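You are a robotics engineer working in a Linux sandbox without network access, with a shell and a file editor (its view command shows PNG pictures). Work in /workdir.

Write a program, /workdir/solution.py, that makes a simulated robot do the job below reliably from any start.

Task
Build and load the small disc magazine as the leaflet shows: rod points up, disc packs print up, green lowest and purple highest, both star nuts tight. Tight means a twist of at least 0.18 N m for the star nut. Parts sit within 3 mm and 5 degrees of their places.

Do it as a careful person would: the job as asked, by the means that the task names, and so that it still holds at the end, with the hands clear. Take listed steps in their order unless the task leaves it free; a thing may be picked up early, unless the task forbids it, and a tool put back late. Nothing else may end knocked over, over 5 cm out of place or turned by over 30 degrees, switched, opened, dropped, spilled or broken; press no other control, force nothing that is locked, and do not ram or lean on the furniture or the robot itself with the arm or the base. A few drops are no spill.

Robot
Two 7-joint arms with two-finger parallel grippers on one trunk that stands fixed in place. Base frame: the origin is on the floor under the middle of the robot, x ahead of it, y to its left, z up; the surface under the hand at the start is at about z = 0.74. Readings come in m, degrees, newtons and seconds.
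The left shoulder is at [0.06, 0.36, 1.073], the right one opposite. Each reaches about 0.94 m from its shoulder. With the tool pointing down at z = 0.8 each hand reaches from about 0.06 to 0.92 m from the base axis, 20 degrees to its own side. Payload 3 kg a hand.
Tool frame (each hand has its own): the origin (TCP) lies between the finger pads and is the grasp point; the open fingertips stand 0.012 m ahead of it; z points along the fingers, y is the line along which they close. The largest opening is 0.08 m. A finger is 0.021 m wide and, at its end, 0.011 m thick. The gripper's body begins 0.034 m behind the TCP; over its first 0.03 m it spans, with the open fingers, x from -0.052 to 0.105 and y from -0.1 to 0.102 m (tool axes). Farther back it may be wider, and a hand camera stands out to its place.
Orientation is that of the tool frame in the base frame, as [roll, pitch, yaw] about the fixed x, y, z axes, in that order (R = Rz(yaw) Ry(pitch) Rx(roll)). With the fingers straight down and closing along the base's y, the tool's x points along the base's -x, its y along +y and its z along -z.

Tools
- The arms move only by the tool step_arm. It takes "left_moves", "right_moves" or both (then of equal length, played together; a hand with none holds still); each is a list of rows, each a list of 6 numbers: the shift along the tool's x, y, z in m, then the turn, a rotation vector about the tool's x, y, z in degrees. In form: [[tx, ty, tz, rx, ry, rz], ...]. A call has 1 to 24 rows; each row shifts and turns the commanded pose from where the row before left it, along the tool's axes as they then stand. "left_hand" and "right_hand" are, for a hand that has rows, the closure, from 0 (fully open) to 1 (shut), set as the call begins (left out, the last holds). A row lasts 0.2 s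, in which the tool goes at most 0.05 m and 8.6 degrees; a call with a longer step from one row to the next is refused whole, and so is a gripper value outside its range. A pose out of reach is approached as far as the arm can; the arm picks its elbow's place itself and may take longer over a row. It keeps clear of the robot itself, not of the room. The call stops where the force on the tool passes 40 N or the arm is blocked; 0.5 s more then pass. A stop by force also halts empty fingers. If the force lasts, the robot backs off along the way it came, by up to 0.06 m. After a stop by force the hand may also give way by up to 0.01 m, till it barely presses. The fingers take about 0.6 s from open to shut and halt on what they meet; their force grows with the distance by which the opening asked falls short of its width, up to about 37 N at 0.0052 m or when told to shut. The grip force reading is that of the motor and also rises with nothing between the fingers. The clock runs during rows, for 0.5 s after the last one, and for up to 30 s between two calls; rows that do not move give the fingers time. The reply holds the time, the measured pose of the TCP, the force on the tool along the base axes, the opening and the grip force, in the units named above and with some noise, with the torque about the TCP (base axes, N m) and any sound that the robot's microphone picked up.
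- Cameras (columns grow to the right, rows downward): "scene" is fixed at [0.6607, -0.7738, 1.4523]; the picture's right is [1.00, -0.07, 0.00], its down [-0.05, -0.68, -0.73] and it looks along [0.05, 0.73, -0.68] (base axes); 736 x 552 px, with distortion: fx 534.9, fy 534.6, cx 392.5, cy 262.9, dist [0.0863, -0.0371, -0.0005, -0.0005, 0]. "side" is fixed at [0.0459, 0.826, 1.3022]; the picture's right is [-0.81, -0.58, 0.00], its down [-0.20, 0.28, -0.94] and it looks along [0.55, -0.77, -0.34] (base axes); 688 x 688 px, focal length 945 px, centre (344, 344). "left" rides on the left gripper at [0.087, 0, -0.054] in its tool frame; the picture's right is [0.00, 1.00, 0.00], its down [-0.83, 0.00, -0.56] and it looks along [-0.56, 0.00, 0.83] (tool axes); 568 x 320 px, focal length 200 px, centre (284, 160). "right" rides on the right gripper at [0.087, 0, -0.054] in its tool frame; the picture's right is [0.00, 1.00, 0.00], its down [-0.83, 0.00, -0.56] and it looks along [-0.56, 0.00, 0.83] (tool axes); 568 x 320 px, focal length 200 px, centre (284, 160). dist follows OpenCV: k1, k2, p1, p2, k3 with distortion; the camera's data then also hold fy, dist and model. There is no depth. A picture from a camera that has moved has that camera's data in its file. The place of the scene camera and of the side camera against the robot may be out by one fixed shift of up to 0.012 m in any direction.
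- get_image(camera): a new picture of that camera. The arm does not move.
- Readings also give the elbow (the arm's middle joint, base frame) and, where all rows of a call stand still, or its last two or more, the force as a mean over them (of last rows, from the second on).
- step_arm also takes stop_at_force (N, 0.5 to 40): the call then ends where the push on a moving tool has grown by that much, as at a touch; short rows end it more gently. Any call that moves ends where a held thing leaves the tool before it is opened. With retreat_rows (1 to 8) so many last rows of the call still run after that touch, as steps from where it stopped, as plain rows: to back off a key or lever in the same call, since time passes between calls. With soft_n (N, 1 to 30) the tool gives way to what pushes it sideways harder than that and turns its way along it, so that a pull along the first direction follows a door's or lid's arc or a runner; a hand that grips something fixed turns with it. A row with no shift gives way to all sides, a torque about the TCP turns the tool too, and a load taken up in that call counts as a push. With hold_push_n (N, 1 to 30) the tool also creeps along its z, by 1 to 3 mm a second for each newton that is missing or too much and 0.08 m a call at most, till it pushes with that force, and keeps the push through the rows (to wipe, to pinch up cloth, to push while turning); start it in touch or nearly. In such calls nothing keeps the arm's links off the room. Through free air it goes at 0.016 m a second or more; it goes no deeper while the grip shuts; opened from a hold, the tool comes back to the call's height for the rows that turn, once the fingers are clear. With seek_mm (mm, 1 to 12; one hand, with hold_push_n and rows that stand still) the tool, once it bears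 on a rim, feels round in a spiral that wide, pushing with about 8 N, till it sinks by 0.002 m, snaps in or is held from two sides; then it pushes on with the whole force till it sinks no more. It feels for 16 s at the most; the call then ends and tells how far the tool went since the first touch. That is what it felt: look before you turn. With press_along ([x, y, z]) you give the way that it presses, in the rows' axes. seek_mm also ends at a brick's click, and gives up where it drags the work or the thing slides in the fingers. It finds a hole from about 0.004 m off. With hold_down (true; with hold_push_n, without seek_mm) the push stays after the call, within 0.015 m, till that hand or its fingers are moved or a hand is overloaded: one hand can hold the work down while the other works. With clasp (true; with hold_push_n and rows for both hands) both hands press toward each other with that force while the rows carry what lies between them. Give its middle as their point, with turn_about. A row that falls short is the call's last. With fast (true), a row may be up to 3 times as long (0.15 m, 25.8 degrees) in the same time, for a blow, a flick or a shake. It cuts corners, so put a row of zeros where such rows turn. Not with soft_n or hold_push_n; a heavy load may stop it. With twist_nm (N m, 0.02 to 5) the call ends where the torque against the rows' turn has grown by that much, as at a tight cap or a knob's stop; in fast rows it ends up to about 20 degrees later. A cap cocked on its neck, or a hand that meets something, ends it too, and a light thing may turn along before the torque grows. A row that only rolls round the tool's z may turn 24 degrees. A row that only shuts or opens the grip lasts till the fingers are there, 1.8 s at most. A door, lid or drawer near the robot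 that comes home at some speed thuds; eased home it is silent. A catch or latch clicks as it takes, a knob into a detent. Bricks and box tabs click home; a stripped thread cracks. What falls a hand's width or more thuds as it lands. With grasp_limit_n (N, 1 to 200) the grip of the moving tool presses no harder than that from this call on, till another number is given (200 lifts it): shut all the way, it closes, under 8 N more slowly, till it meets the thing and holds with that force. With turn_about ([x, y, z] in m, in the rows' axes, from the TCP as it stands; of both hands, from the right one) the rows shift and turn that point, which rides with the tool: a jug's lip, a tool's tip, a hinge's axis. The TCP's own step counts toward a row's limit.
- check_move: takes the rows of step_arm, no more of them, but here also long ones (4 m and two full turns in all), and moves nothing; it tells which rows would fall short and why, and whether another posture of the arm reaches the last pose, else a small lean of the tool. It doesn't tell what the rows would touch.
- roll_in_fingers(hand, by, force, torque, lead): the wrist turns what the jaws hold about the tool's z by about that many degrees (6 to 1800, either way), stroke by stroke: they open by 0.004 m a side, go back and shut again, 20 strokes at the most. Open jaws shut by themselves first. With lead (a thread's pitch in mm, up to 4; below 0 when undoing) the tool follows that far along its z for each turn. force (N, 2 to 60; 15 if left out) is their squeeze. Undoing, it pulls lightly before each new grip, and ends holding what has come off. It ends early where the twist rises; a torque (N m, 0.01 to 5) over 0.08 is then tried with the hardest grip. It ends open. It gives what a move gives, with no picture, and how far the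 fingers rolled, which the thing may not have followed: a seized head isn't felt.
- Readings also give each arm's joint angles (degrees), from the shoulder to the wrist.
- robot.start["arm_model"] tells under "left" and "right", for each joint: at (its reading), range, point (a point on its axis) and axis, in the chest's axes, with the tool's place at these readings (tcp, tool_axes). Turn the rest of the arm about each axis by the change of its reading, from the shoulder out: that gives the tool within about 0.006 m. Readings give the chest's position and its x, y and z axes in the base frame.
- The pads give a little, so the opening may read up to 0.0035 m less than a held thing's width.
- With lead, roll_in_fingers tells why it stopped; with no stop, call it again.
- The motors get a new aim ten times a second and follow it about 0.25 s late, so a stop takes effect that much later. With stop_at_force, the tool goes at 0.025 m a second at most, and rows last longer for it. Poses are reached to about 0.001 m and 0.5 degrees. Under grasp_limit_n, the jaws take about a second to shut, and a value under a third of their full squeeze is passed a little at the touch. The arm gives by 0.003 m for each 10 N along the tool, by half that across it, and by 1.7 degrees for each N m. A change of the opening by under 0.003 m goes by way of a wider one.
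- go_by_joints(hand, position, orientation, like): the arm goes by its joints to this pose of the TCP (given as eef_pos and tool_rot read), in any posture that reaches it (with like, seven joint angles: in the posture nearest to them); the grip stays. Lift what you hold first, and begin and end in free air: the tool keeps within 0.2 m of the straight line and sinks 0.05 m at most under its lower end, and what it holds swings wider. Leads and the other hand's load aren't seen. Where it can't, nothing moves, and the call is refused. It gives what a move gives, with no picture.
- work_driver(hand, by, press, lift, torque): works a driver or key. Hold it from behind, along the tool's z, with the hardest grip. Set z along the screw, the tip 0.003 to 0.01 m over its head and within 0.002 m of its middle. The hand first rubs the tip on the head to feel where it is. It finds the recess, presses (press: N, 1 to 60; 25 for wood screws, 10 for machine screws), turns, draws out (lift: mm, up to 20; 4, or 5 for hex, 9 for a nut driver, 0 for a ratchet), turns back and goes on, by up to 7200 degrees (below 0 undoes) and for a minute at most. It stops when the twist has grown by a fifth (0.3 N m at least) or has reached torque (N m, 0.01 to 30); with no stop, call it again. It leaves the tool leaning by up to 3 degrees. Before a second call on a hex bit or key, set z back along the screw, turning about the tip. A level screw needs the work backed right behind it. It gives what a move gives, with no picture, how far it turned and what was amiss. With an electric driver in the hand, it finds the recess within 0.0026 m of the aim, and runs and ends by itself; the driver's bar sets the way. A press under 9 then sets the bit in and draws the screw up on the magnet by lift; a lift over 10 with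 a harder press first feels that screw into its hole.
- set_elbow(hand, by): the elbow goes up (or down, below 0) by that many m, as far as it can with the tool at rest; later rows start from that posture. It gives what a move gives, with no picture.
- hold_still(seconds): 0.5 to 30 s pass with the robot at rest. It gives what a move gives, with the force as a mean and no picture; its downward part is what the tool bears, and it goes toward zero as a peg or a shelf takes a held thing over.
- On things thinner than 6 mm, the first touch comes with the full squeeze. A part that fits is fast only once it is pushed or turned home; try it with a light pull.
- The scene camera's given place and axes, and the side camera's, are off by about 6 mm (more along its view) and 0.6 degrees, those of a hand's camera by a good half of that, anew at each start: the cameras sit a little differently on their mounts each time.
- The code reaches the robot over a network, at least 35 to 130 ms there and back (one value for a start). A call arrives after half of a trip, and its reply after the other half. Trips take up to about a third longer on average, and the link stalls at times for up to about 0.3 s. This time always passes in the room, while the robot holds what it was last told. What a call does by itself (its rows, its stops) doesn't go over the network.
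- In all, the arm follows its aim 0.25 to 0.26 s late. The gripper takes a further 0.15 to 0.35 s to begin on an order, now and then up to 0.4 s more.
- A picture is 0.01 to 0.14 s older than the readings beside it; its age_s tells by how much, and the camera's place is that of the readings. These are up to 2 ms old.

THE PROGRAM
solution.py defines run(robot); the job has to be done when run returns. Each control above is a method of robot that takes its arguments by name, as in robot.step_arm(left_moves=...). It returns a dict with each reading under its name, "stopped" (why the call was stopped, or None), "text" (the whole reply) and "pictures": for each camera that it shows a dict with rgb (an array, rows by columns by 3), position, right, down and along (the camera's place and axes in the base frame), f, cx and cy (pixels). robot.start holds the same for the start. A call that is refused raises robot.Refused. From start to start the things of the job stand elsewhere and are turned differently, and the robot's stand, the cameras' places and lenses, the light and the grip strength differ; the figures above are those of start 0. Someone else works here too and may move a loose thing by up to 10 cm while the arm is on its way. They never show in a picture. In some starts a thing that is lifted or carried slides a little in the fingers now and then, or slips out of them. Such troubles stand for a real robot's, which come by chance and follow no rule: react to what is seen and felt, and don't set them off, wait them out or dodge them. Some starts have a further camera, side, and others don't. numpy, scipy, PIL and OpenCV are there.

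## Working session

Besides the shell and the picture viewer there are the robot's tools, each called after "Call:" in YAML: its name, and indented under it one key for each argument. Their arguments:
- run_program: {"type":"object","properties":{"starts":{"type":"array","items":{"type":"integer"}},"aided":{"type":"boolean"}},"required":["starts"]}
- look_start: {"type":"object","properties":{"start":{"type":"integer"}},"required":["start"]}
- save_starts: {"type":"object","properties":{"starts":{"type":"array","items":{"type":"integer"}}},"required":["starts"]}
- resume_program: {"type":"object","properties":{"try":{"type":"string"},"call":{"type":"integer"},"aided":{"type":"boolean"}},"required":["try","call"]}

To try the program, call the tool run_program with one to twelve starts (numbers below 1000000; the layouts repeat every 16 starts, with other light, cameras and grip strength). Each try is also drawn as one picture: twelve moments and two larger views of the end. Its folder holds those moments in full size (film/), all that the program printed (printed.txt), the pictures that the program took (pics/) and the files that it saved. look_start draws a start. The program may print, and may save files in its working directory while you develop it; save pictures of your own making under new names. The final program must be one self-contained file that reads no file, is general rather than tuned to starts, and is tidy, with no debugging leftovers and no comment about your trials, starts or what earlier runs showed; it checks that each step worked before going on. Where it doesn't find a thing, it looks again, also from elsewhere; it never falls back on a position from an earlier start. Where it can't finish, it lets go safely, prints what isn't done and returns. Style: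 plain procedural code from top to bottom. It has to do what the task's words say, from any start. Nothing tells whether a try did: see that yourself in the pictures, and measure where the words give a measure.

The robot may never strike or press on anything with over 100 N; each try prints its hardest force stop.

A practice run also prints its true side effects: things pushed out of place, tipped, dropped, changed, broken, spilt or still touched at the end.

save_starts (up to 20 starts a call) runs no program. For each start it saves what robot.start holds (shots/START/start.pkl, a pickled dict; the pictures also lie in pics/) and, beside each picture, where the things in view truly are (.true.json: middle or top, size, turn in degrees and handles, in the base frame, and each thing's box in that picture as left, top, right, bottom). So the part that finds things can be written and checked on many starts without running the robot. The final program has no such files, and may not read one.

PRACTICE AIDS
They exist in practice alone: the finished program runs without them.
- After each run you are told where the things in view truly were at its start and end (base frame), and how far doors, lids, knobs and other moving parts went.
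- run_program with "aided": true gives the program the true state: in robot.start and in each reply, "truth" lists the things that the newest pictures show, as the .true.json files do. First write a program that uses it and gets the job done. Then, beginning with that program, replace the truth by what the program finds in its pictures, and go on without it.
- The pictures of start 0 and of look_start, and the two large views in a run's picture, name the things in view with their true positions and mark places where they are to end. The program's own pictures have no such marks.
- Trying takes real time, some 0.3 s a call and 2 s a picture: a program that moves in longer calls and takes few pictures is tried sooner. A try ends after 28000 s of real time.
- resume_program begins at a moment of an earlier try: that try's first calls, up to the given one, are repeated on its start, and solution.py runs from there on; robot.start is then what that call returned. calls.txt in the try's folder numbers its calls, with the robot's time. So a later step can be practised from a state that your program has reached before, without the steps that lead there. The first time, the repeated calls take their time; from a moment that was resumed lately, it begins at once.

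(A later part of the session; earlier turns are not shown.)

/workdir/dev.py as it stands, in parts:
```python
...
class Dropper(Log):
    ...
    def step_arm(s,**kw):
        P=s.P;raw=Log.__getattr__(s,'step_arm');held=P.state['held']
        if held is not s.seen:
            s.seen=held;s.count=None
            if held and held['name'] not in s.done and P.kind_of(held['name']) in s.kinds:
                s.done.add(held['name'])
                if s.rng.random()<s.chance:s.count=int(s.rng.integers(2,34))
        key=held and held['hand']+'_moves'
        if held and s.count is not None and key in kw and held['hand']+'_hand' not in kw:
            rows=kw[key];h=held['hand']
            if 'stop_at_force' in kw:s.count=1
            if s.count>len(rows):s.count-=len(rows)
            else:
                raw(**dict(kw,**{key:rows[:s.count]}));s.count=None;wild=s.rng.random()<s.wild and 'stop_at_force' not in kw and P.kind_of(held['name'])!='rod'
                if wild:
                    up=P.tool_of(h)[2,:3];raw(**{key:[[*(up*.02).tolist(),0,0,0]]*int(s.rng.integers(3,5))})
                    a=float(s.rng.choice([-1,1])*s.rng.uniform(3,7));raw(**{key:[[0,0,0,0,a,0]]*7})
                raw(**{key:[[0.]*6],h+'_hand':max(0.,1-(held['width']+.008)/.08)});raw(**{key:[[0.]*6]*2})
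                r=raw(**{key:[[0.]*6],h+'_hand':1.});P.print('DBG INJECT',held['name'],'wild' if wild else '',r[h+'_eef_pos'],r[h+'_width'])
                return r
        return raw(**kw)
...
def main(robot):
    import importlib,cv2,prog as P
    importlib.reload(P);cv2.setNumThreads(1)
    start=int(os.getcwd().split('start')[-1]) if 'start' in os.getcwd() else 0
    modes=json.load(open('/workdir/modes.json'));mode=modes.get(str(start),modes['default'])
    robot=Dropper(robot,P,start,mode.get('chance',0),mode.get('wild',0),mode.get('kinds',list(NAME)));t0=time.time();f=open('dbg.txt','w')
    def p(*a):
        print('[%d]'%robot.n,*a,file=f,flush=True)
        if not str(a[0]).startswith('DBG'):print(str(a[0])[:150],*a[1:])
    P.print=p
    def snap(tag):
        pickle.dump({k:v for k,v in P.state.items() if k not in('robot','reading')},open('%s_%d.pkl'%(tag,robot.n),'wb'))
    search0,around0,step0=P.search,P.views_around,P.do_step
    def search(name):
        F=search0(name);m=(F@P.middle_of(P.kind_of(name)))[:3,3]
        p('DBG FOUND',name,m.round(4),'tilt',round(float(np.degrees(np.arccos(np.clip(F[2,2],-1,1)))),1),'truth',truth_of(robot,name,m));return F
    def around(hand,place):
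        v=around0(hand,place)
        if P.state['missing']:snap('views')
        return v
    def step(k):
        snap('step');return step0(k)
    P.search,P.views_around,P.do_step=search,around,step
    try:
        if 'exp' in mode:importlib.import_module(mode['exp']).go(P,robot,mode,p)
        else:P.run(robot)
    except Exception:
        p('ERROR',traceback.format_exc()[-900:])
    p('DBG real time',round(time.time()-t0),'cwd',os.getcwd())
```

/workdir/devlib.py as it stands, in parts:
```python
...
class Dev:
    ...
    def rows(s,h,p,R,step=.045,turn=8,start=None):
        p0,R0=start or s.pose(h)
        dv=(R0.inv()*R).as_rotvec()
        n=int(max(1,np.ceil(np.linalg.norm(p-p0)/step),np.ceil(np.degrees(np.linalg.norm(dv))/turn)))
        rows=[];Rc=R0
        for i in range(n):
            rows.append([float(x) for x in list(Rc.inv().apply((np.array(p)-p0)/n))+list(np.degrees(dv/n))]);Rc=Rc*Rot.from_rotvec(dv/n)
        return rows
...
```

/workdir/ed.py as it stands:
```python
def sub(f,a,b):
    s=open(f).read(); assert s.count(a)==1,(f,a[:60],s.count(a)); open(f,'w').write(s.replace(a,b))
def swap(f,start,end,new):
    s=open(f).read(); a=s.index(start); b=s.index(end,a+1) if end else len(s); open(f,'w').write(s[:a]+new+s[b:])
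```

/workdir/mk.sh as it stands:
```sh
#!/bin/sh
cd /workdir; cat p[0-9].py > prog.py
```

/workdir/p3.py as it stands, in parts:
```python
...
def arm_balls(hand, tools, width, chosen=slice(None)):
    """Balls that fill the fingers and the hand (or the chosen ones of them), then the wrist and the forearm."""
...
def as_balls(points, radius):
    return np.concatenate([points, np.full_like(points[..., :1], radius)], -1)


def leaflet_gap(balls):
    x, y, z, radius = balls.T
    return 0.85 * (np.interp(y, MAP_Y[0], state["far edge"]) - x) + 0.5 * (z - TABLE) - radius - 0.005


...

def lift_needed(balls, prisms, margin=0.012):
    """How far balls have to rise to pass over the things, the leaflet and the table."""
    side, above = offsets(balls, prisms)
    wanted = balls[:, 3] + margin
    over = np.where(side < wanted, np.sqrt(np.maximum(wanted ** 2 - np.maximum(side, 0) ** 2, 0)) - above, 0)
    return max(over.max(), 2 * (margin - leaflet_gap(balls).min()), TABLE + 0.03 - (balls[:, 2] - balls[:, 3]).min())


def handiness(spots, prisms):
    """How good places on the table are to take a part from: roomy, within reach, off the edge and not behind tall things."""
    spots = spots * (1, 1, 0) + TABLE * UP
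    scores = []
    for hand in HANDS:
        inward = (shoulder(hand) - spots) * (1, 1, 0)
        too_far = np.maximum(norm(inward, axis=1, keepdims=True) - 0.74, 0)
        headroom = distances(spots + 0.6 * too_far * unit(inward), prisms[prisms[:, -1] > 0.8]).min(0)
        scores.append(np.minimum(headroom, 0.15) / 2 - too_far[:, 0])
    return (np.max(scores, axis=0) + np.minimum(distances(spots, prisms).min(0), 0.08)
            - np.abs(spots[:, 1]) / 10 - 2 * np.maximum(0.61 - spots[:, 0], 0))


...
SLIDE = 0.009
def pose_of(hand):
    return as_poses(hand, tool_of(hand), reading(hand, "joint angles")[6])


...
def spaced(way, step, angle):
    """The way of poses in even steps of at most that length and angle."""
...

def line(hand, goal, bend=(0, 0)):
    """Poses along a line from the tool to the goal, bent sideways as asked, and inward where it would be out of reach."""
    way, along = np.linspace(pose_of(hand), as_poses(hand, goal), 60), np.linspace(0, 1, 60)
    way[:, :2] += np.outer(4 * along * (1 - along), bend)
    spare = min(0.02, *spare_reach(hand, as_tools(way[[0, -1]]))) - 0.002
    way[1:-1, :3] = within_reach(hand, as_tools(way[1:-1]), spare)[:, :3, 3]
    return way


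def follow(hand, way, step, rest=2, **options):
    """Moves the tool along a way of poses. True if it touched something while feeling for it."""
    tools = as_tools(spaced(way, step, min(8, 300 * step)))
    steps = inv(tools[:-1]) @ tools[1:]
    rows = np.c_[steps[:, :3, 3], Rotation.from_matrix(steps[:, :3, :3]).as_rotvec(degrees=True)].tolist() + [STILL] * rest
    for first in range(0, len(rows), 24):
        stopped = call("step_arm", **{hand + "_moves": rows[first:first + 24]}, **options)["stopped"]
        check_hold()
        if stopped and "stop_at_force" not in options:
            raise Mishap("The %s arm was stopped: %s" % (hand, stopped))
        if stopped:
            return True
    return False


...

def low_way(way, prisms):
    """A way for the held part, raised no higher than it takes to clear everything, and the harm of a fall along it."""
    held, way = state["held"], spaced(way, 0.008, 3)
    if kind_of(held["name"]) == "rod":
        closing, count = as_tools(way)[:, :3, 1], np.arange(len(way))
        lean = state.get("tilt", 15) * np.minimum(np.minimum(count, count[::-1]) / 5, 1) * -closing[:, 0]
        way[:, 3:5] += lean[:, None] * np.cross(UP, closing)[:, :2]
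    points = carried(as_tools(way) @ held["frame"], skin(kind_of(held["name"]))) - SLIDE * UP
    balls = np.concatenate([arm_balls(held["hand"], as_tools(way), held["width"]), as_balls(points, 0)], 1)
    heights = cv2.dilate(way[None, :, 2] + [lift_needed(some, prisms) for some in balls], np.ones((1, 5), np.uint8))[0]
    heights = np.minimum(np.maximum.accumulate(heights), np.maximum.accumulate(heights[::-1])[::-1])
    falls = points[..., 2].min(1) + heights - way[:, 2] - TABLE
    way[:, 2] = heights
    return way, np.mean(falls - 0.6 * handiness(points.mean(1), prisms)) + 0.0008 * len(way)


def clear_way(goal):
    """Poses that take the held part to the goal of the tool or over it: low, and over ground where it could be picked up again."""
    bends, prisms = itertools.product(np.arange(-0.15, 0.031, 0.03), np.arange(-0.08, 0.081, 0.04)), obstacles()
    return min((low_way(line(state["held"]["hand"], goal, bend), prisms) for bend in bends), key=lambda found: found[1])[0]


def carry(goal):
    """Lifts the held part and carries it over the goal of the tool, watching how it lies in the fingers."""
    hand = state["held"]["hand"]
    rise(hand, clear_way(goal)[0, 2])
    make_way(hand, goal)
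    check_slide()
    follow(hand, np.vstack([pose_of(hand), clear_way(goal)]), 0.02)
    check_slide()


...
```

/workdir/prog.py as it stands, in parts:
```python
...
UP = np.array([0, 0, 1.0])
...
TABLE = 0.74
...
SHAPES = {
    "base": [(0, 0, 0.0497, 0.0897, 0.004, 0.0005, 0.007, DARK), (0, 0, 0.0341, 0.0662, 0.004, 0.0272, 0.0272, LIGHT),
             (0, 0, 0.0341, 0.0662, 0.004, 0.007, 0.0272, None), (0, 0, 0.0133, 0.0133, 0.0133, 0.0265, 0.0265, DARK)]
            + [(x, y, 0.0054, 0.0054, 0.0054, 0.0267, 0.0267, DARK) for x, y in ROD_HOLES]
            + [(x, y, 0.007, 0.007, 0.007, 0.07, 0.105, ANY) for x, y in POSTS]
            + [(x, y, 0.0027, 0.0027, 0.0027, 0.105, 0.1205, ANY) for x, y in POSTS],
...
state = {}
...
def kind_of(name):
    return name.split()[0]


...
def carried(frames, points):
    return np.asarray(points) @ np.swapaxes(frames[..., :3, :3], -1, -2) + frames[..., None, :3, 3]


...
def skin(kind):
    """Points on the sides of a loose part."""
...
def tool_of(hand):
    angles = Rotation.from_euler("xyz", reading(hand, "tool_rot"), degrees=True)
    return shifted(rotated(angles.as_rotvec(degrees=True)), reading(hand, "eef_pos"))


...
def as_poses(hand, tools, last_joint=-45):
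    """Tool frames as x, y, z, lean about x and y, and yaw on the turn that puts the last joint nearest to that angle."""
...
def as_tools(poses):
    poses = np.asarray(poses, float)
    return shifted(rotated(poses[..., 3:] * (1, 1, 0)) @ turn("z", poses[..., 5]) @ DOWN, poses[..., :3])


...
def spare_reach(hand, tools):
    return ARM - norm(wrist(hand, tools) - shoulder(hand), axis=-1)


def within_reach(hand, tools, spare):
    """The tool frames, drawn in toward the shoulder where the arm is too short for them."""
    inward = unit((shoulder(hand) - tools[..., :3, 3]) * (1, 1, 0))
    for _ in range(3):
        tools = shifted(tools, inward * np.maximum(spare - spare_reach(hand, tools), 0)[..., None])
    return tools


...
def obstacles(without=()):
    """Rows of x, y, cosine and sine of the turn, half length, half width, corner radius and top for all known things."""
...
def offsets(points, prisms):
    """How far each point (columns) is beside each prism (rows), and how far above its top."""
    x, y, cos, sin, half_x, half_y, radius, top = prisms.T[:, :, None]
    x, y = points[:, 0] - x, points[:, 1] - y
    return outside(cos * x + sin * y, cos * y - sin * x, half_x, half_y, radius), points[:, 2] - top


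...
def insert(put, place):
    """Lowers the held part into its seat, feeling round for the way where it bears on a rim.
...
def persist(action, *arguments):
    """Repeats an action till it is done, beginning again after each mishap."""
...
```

View /workdir/v/a.png

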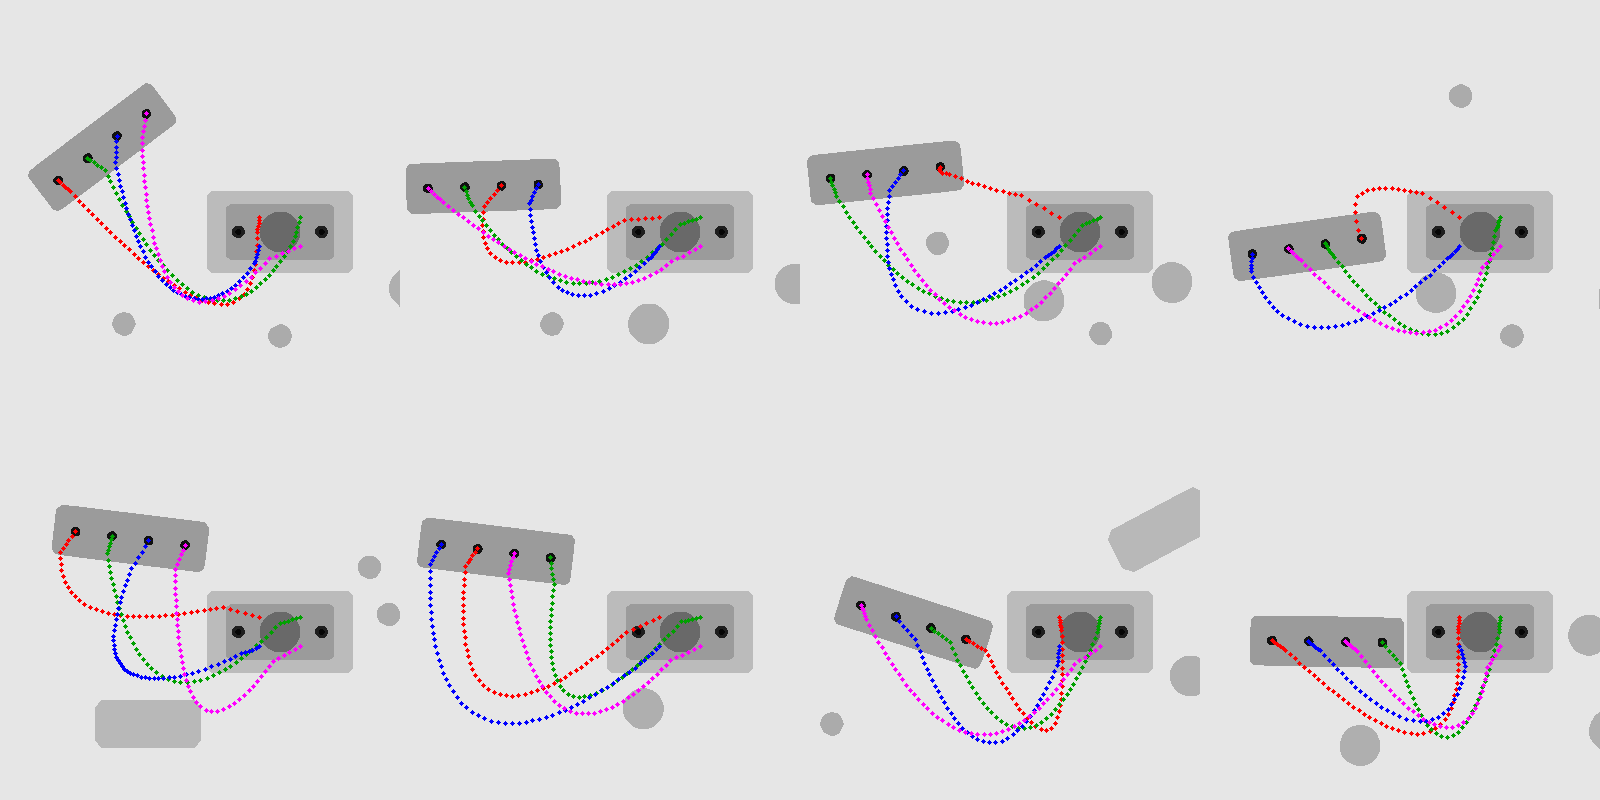

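```bash
cd /workdir && cat > /tmp/e.py <<'E'
import sys; sys.path.insert(0,'/workdir')
from ed import *
swap('p3.py','def lift_needed','def handiness','''def lifts_needed(balls, prisms, margin=0.012):
    """How far each ball has to rise to pass over the things, the leaflet and the table."""
    lifts = np.maximum(2 * (margin - leaflet_gap(balls)), TABLE + 0.03 - balls[:, 2] + balls[:, 3]).clip(0)
    low = balls[:, 2] - balls[:, 3] < prisms[:, -1].max() + margin
    side, above = offsets(balls[low], prisms)
    over = np.maximum((balls[low, 3] + margin) ** 2 - np.maximum(side, 0) ** 2, 0)
    lifts[low] = np.maximum(lifts[low], ((np.sqrt(over) - above) * (over > 0)).max(0))
    return lifts


''')
swap('p3.py','def line(','def follow','''def line(hand, goal, bends=(None, None)):
    """Poses along a line from the tool to the goal, bent inward where that would be out of reach.
    The bends are level vectors that draw it aside from its two ends, as in a Bezier curve."""
    way, along = np.linspace(pose_of(hand), as_poses(hand, goal), 60), np.linspace(0, 1, 60)
    for bend, near, chord in zip(bends, (1 - along, along), way[[-1, 0], :2] - way[[0, -1], :2]):
        if bend:
            way[:, :2] += np.outer(near ** 2 * (1 - near), 3 * np.array(bend) - chord)
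    spare = min(0.02, *spare_reach(hand, as_tools(way[[0, -1]]))) - 0.002
    way[1:-1, :3] = within_reach(hand, as_tools(way[1:-1]), spare)[:, :3, 3]
    return way


''')
swap('p3.py','def low_way','def carry','''def low_way(way, prisms):
    """A way for the held part, raised no higher than it takes to clear everything, and the harm of a fall along it.
    Far out, a rod leans back against a finger, so that it would not topple out of reach."""
    held, way = state["held"], spaced(way, 0.008, 3)
    if kind_of(held["name"]) == "rod":
        closing, count = as_tools(way)[:, :3, 1], np.arange(len(way))
        lean = state.get("tilt", 15) * np.min([count / 5, count[::-1] / 4, (way[:, 0] - 0.63) / 0.06], axis=0).clip(0, 1)
        way[:, 3:5] -= (lean * closing[:, 0])[:, None] * np.cross(UP, closing)[:, :2]
    points = carried(as_tools(way) @ held["frame"], skin(kind_of(held["name"]))) - SLIDE * UP
    balls = np.concatenate([arm_balls(held["hand"], as_tools(way), held["width"]), as_balls(points, 0)], 1)
    heights = way[:, 2] + lifts_needed(np.vstack(balls), prisms).reshape(len(way), -1).max(1)
    heights = cv2.dilate(heights[None], np.ones((1, 5), np.uint8))[0]
    heights = np.minimum(np.maximum.accumulate(heights), np.maximum.accumulate(heights[::-1])[::-1])
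    falls = points[..., 2].min(1) + heights - way[:, 2] - TABLE
    way[:, 2] = heights
    return way, falls.mean() + 0.5 * falls.max() - 0.6 * handiness(points.mean(1), prisms).mean() + 0.0008 * len(way)


def clear_way(goal):
    """Poses that take the held part to the goal of the tool or over it: low, and over ground where it could be picked up again."""
    hand, prisms = state["held"]["hand"], obstacles()
    bends = itertools.product((None, (-0.1, 0)), (None, (-0.08, 0), (-0.14, 0), (-0.14, 0.06), (-0.14, -0.06)))
    return min((low_way(line(hand, goal, pair), prisms) for pair in bends), key=lambda found: found[1])[0]


''')
E
python /tmp/e.py && ./mk.sh && python t18.py 0 1 2 4 6 7 9 12 | awk 'NR%4<3'
```

```text
0 0 1.3s 37 [49 50 51 52 52 52 52 52 52 52 59 59 80] [-12.  -6.]
0 1 1.2s 47 [49 50 52 52 52 51 51 51 51 51 50 72 81 81 81 80] [-8.  8.]
0 3 1.2s 45 [49 49 50 50 50 50 50 50 50 50 50 50 50 80 81] [-4. -8.]
1 0 0.8s 31 [49 50 51 51 51 51 51 51 59 60 80] [-9. -7.]
1 1 2.0s 49 [49 50 51 51 51 51 51 51 51 51 51 51 78 81 81 82 80] [-9. -4.]
1 3 1.3s 55 [49 50 50 50 50 50 50 50 50 49 49 49 49 49 49 50 78 81 80] [-3. -3.]
2 0 0.8s 26 [49 50 51 51 51 52 55 58 80] [-11.  -6.]
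2 1 1.3s 55 [49 50 51 51 51 51 52 52 52 51 51 51 51 51 80 81 81 82 80] [-11.  -5.]
2 3 1.1s 50 [49 50 51 51 51 51 51 50 50 50 49 49 49 50 70 81 80] [-5. -4.]
4 0 0.7s 34 [49 50 51 50 49 49 49 50 80 81 82 80] [-3. -2.]
4 1 0.9s 41 [49 50 50 50 49 49 49 49 50 50 80 82 83 80] [-3. -1.]
4 3 1.1s 48 [49 50 50 50 49 49 49 49 49 49 49 49 49 49 74 80] [0. 0.]
6 0 1.4s 36 [49 50 51 51 51 51 52 52 52 52 55 81] [-11.  -7.]
6 1 1.1s 37 [49 50 52 52 52 52 52 52 52 67 71 81 80] [-14.  -4.]
6 3 0.9s 39 [49 50 50 50 51 51 51 50 50 50 50 80 80] [-7. -7.]
7 0 1.4s 35 [49 50 51 51 51 51 51 51 51 51 52 80] [-8. -8.]
7 1 1.0s 39 [49 50 50 51 51 51 51 51 69 81 81 82 81] [-9.  9.]
7 3 1.4s 46 [49 50 51 51 51 51 51 51 50 50 50 50 50 78 81 80] [-7. -6.]
9 0 1.1s 34 [49 50 51 50 50 49 49 50 80 81 82 80] [-4.  1.]
9 1 1.6s 40 [49 50 52 50 50 50 50 50 50 79 81 81 82 80] [-4.  2.]
9 3 1.1s 50 [49 50 52 51 51 50 50 50 49 49 49 49 49 50 71 81 80] [-2. -2.]
12 0 1.0s 45 [49 50 51 50 50 49 49 49 49 49 50 50 81 82 81] [-3. -1.]
12 1 0.7s 33 [49 50 50 49 49 49 50 80 81 82 81] [-4.  2.]
12 3 0.8s 39 [49 50 51 50 49 49 49 49 49 49 49 78 80] [ 0. -0.]
```

View /workdir/v/a.png

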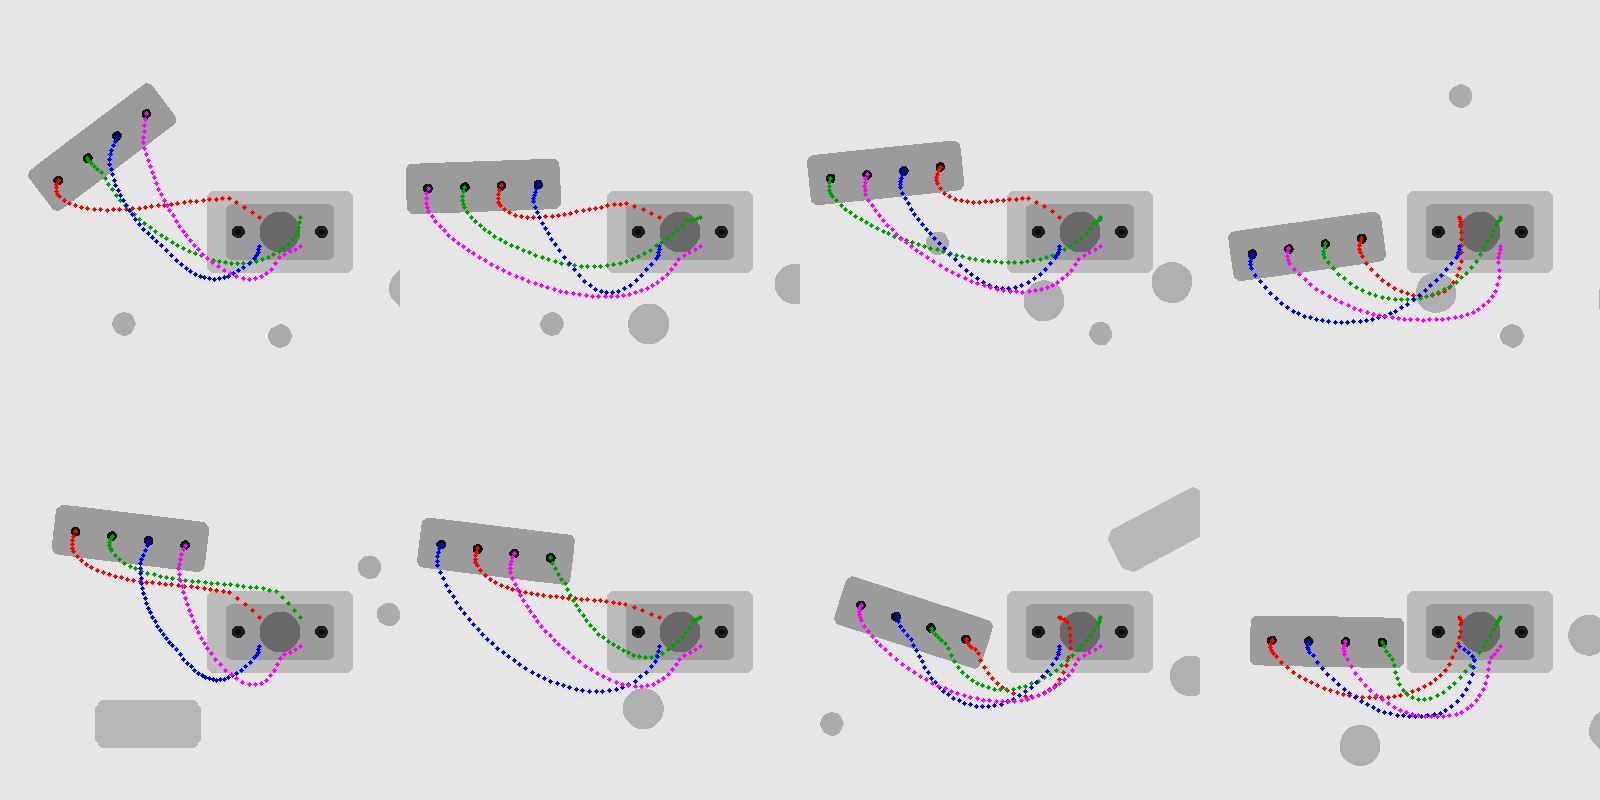

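```bash
cd /workdir && cat > exp5.py <<'E'
"""every rod is dropped once; rods that cannot be recovered are left as junk"""
import numpy as np,dev
def go(P,robot,mode,p):
    S=P.state;S.clear();S.update({"robot": robot, "reading": robot.start, "bases": {}, "fitted": {}, "missing": {}, "held": None,"in block": set(P.BLOCK_HOLES), "shifted": set(), "failed": [],"tilt":mode['tilt']})
    P.SHAPES['junk']=P.SHAPES['rod'];shift0=P.plan_shift;P.plan_shift=lambda n,*a:None if 'junk' in n else shift0(n,*a)
    P.plan_ahead=lambda *a:None
    P.persist(P.find_everything)
    for step in range(2):P.persist(P.do_step,step)
    for k in range(4):
        try:P.persist(P.do_step,len(S['fitted']))
        except P.Stuck as e:
            p('LOST',e)
            if S['held']:return
            for n in list(S['missing']):del S['missing'][n]
            for n in [n for n in S['things'] if n.startswith('rod') and n not in S['fitted'] and n not in S['in block']]:S['things']['junk %d'%k]=S['things'].pop(n)
E
python - <<'E'
import sys,json; sys.path.insert(0,'/workdir')
from ed import *
sub('dev.py',"s.rng.integers(2,34)","s.rng.integers(3,30)")
sub('dev.py',"raw(**{key:[[0.]*6],h+'_hand':max(0.,1-(held['width']+.008)/.08)});raw(**{key:[[0.]*6]*2})",
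 "more=[] if wild or 'stop_at_force' in kw else rest[:4];P.print('DBG DROP at',(P.tool_of(h)@held['frame'])[:3,3].round(3),(P.tool_of(h)@held['frame'])[:2,2].round(2),len(more))\n                raw(**{key:more or [[0.]*6],h+'_hand':max(0.,1-(held['width']+.004)/.08)});raw(**{key:[[0.]*6]*2})")
sub('dev.py',"raw(**dict(kw,**{key:rows[:s.count]}));s.count=None;","raw(**dict(kw,**{key:rows[:s.count]}));rest=rows[s.count:];s.count=None;")
json.dump({"default":{},**{str(s):{"exp":"exp5","chance":1,"kinds":["rod"],"tilt":15 if s%2==0 else 0} for s in range(128,140)}},open('modes.json','w'))
E
./mk.sh
```

```text
(no output)
```

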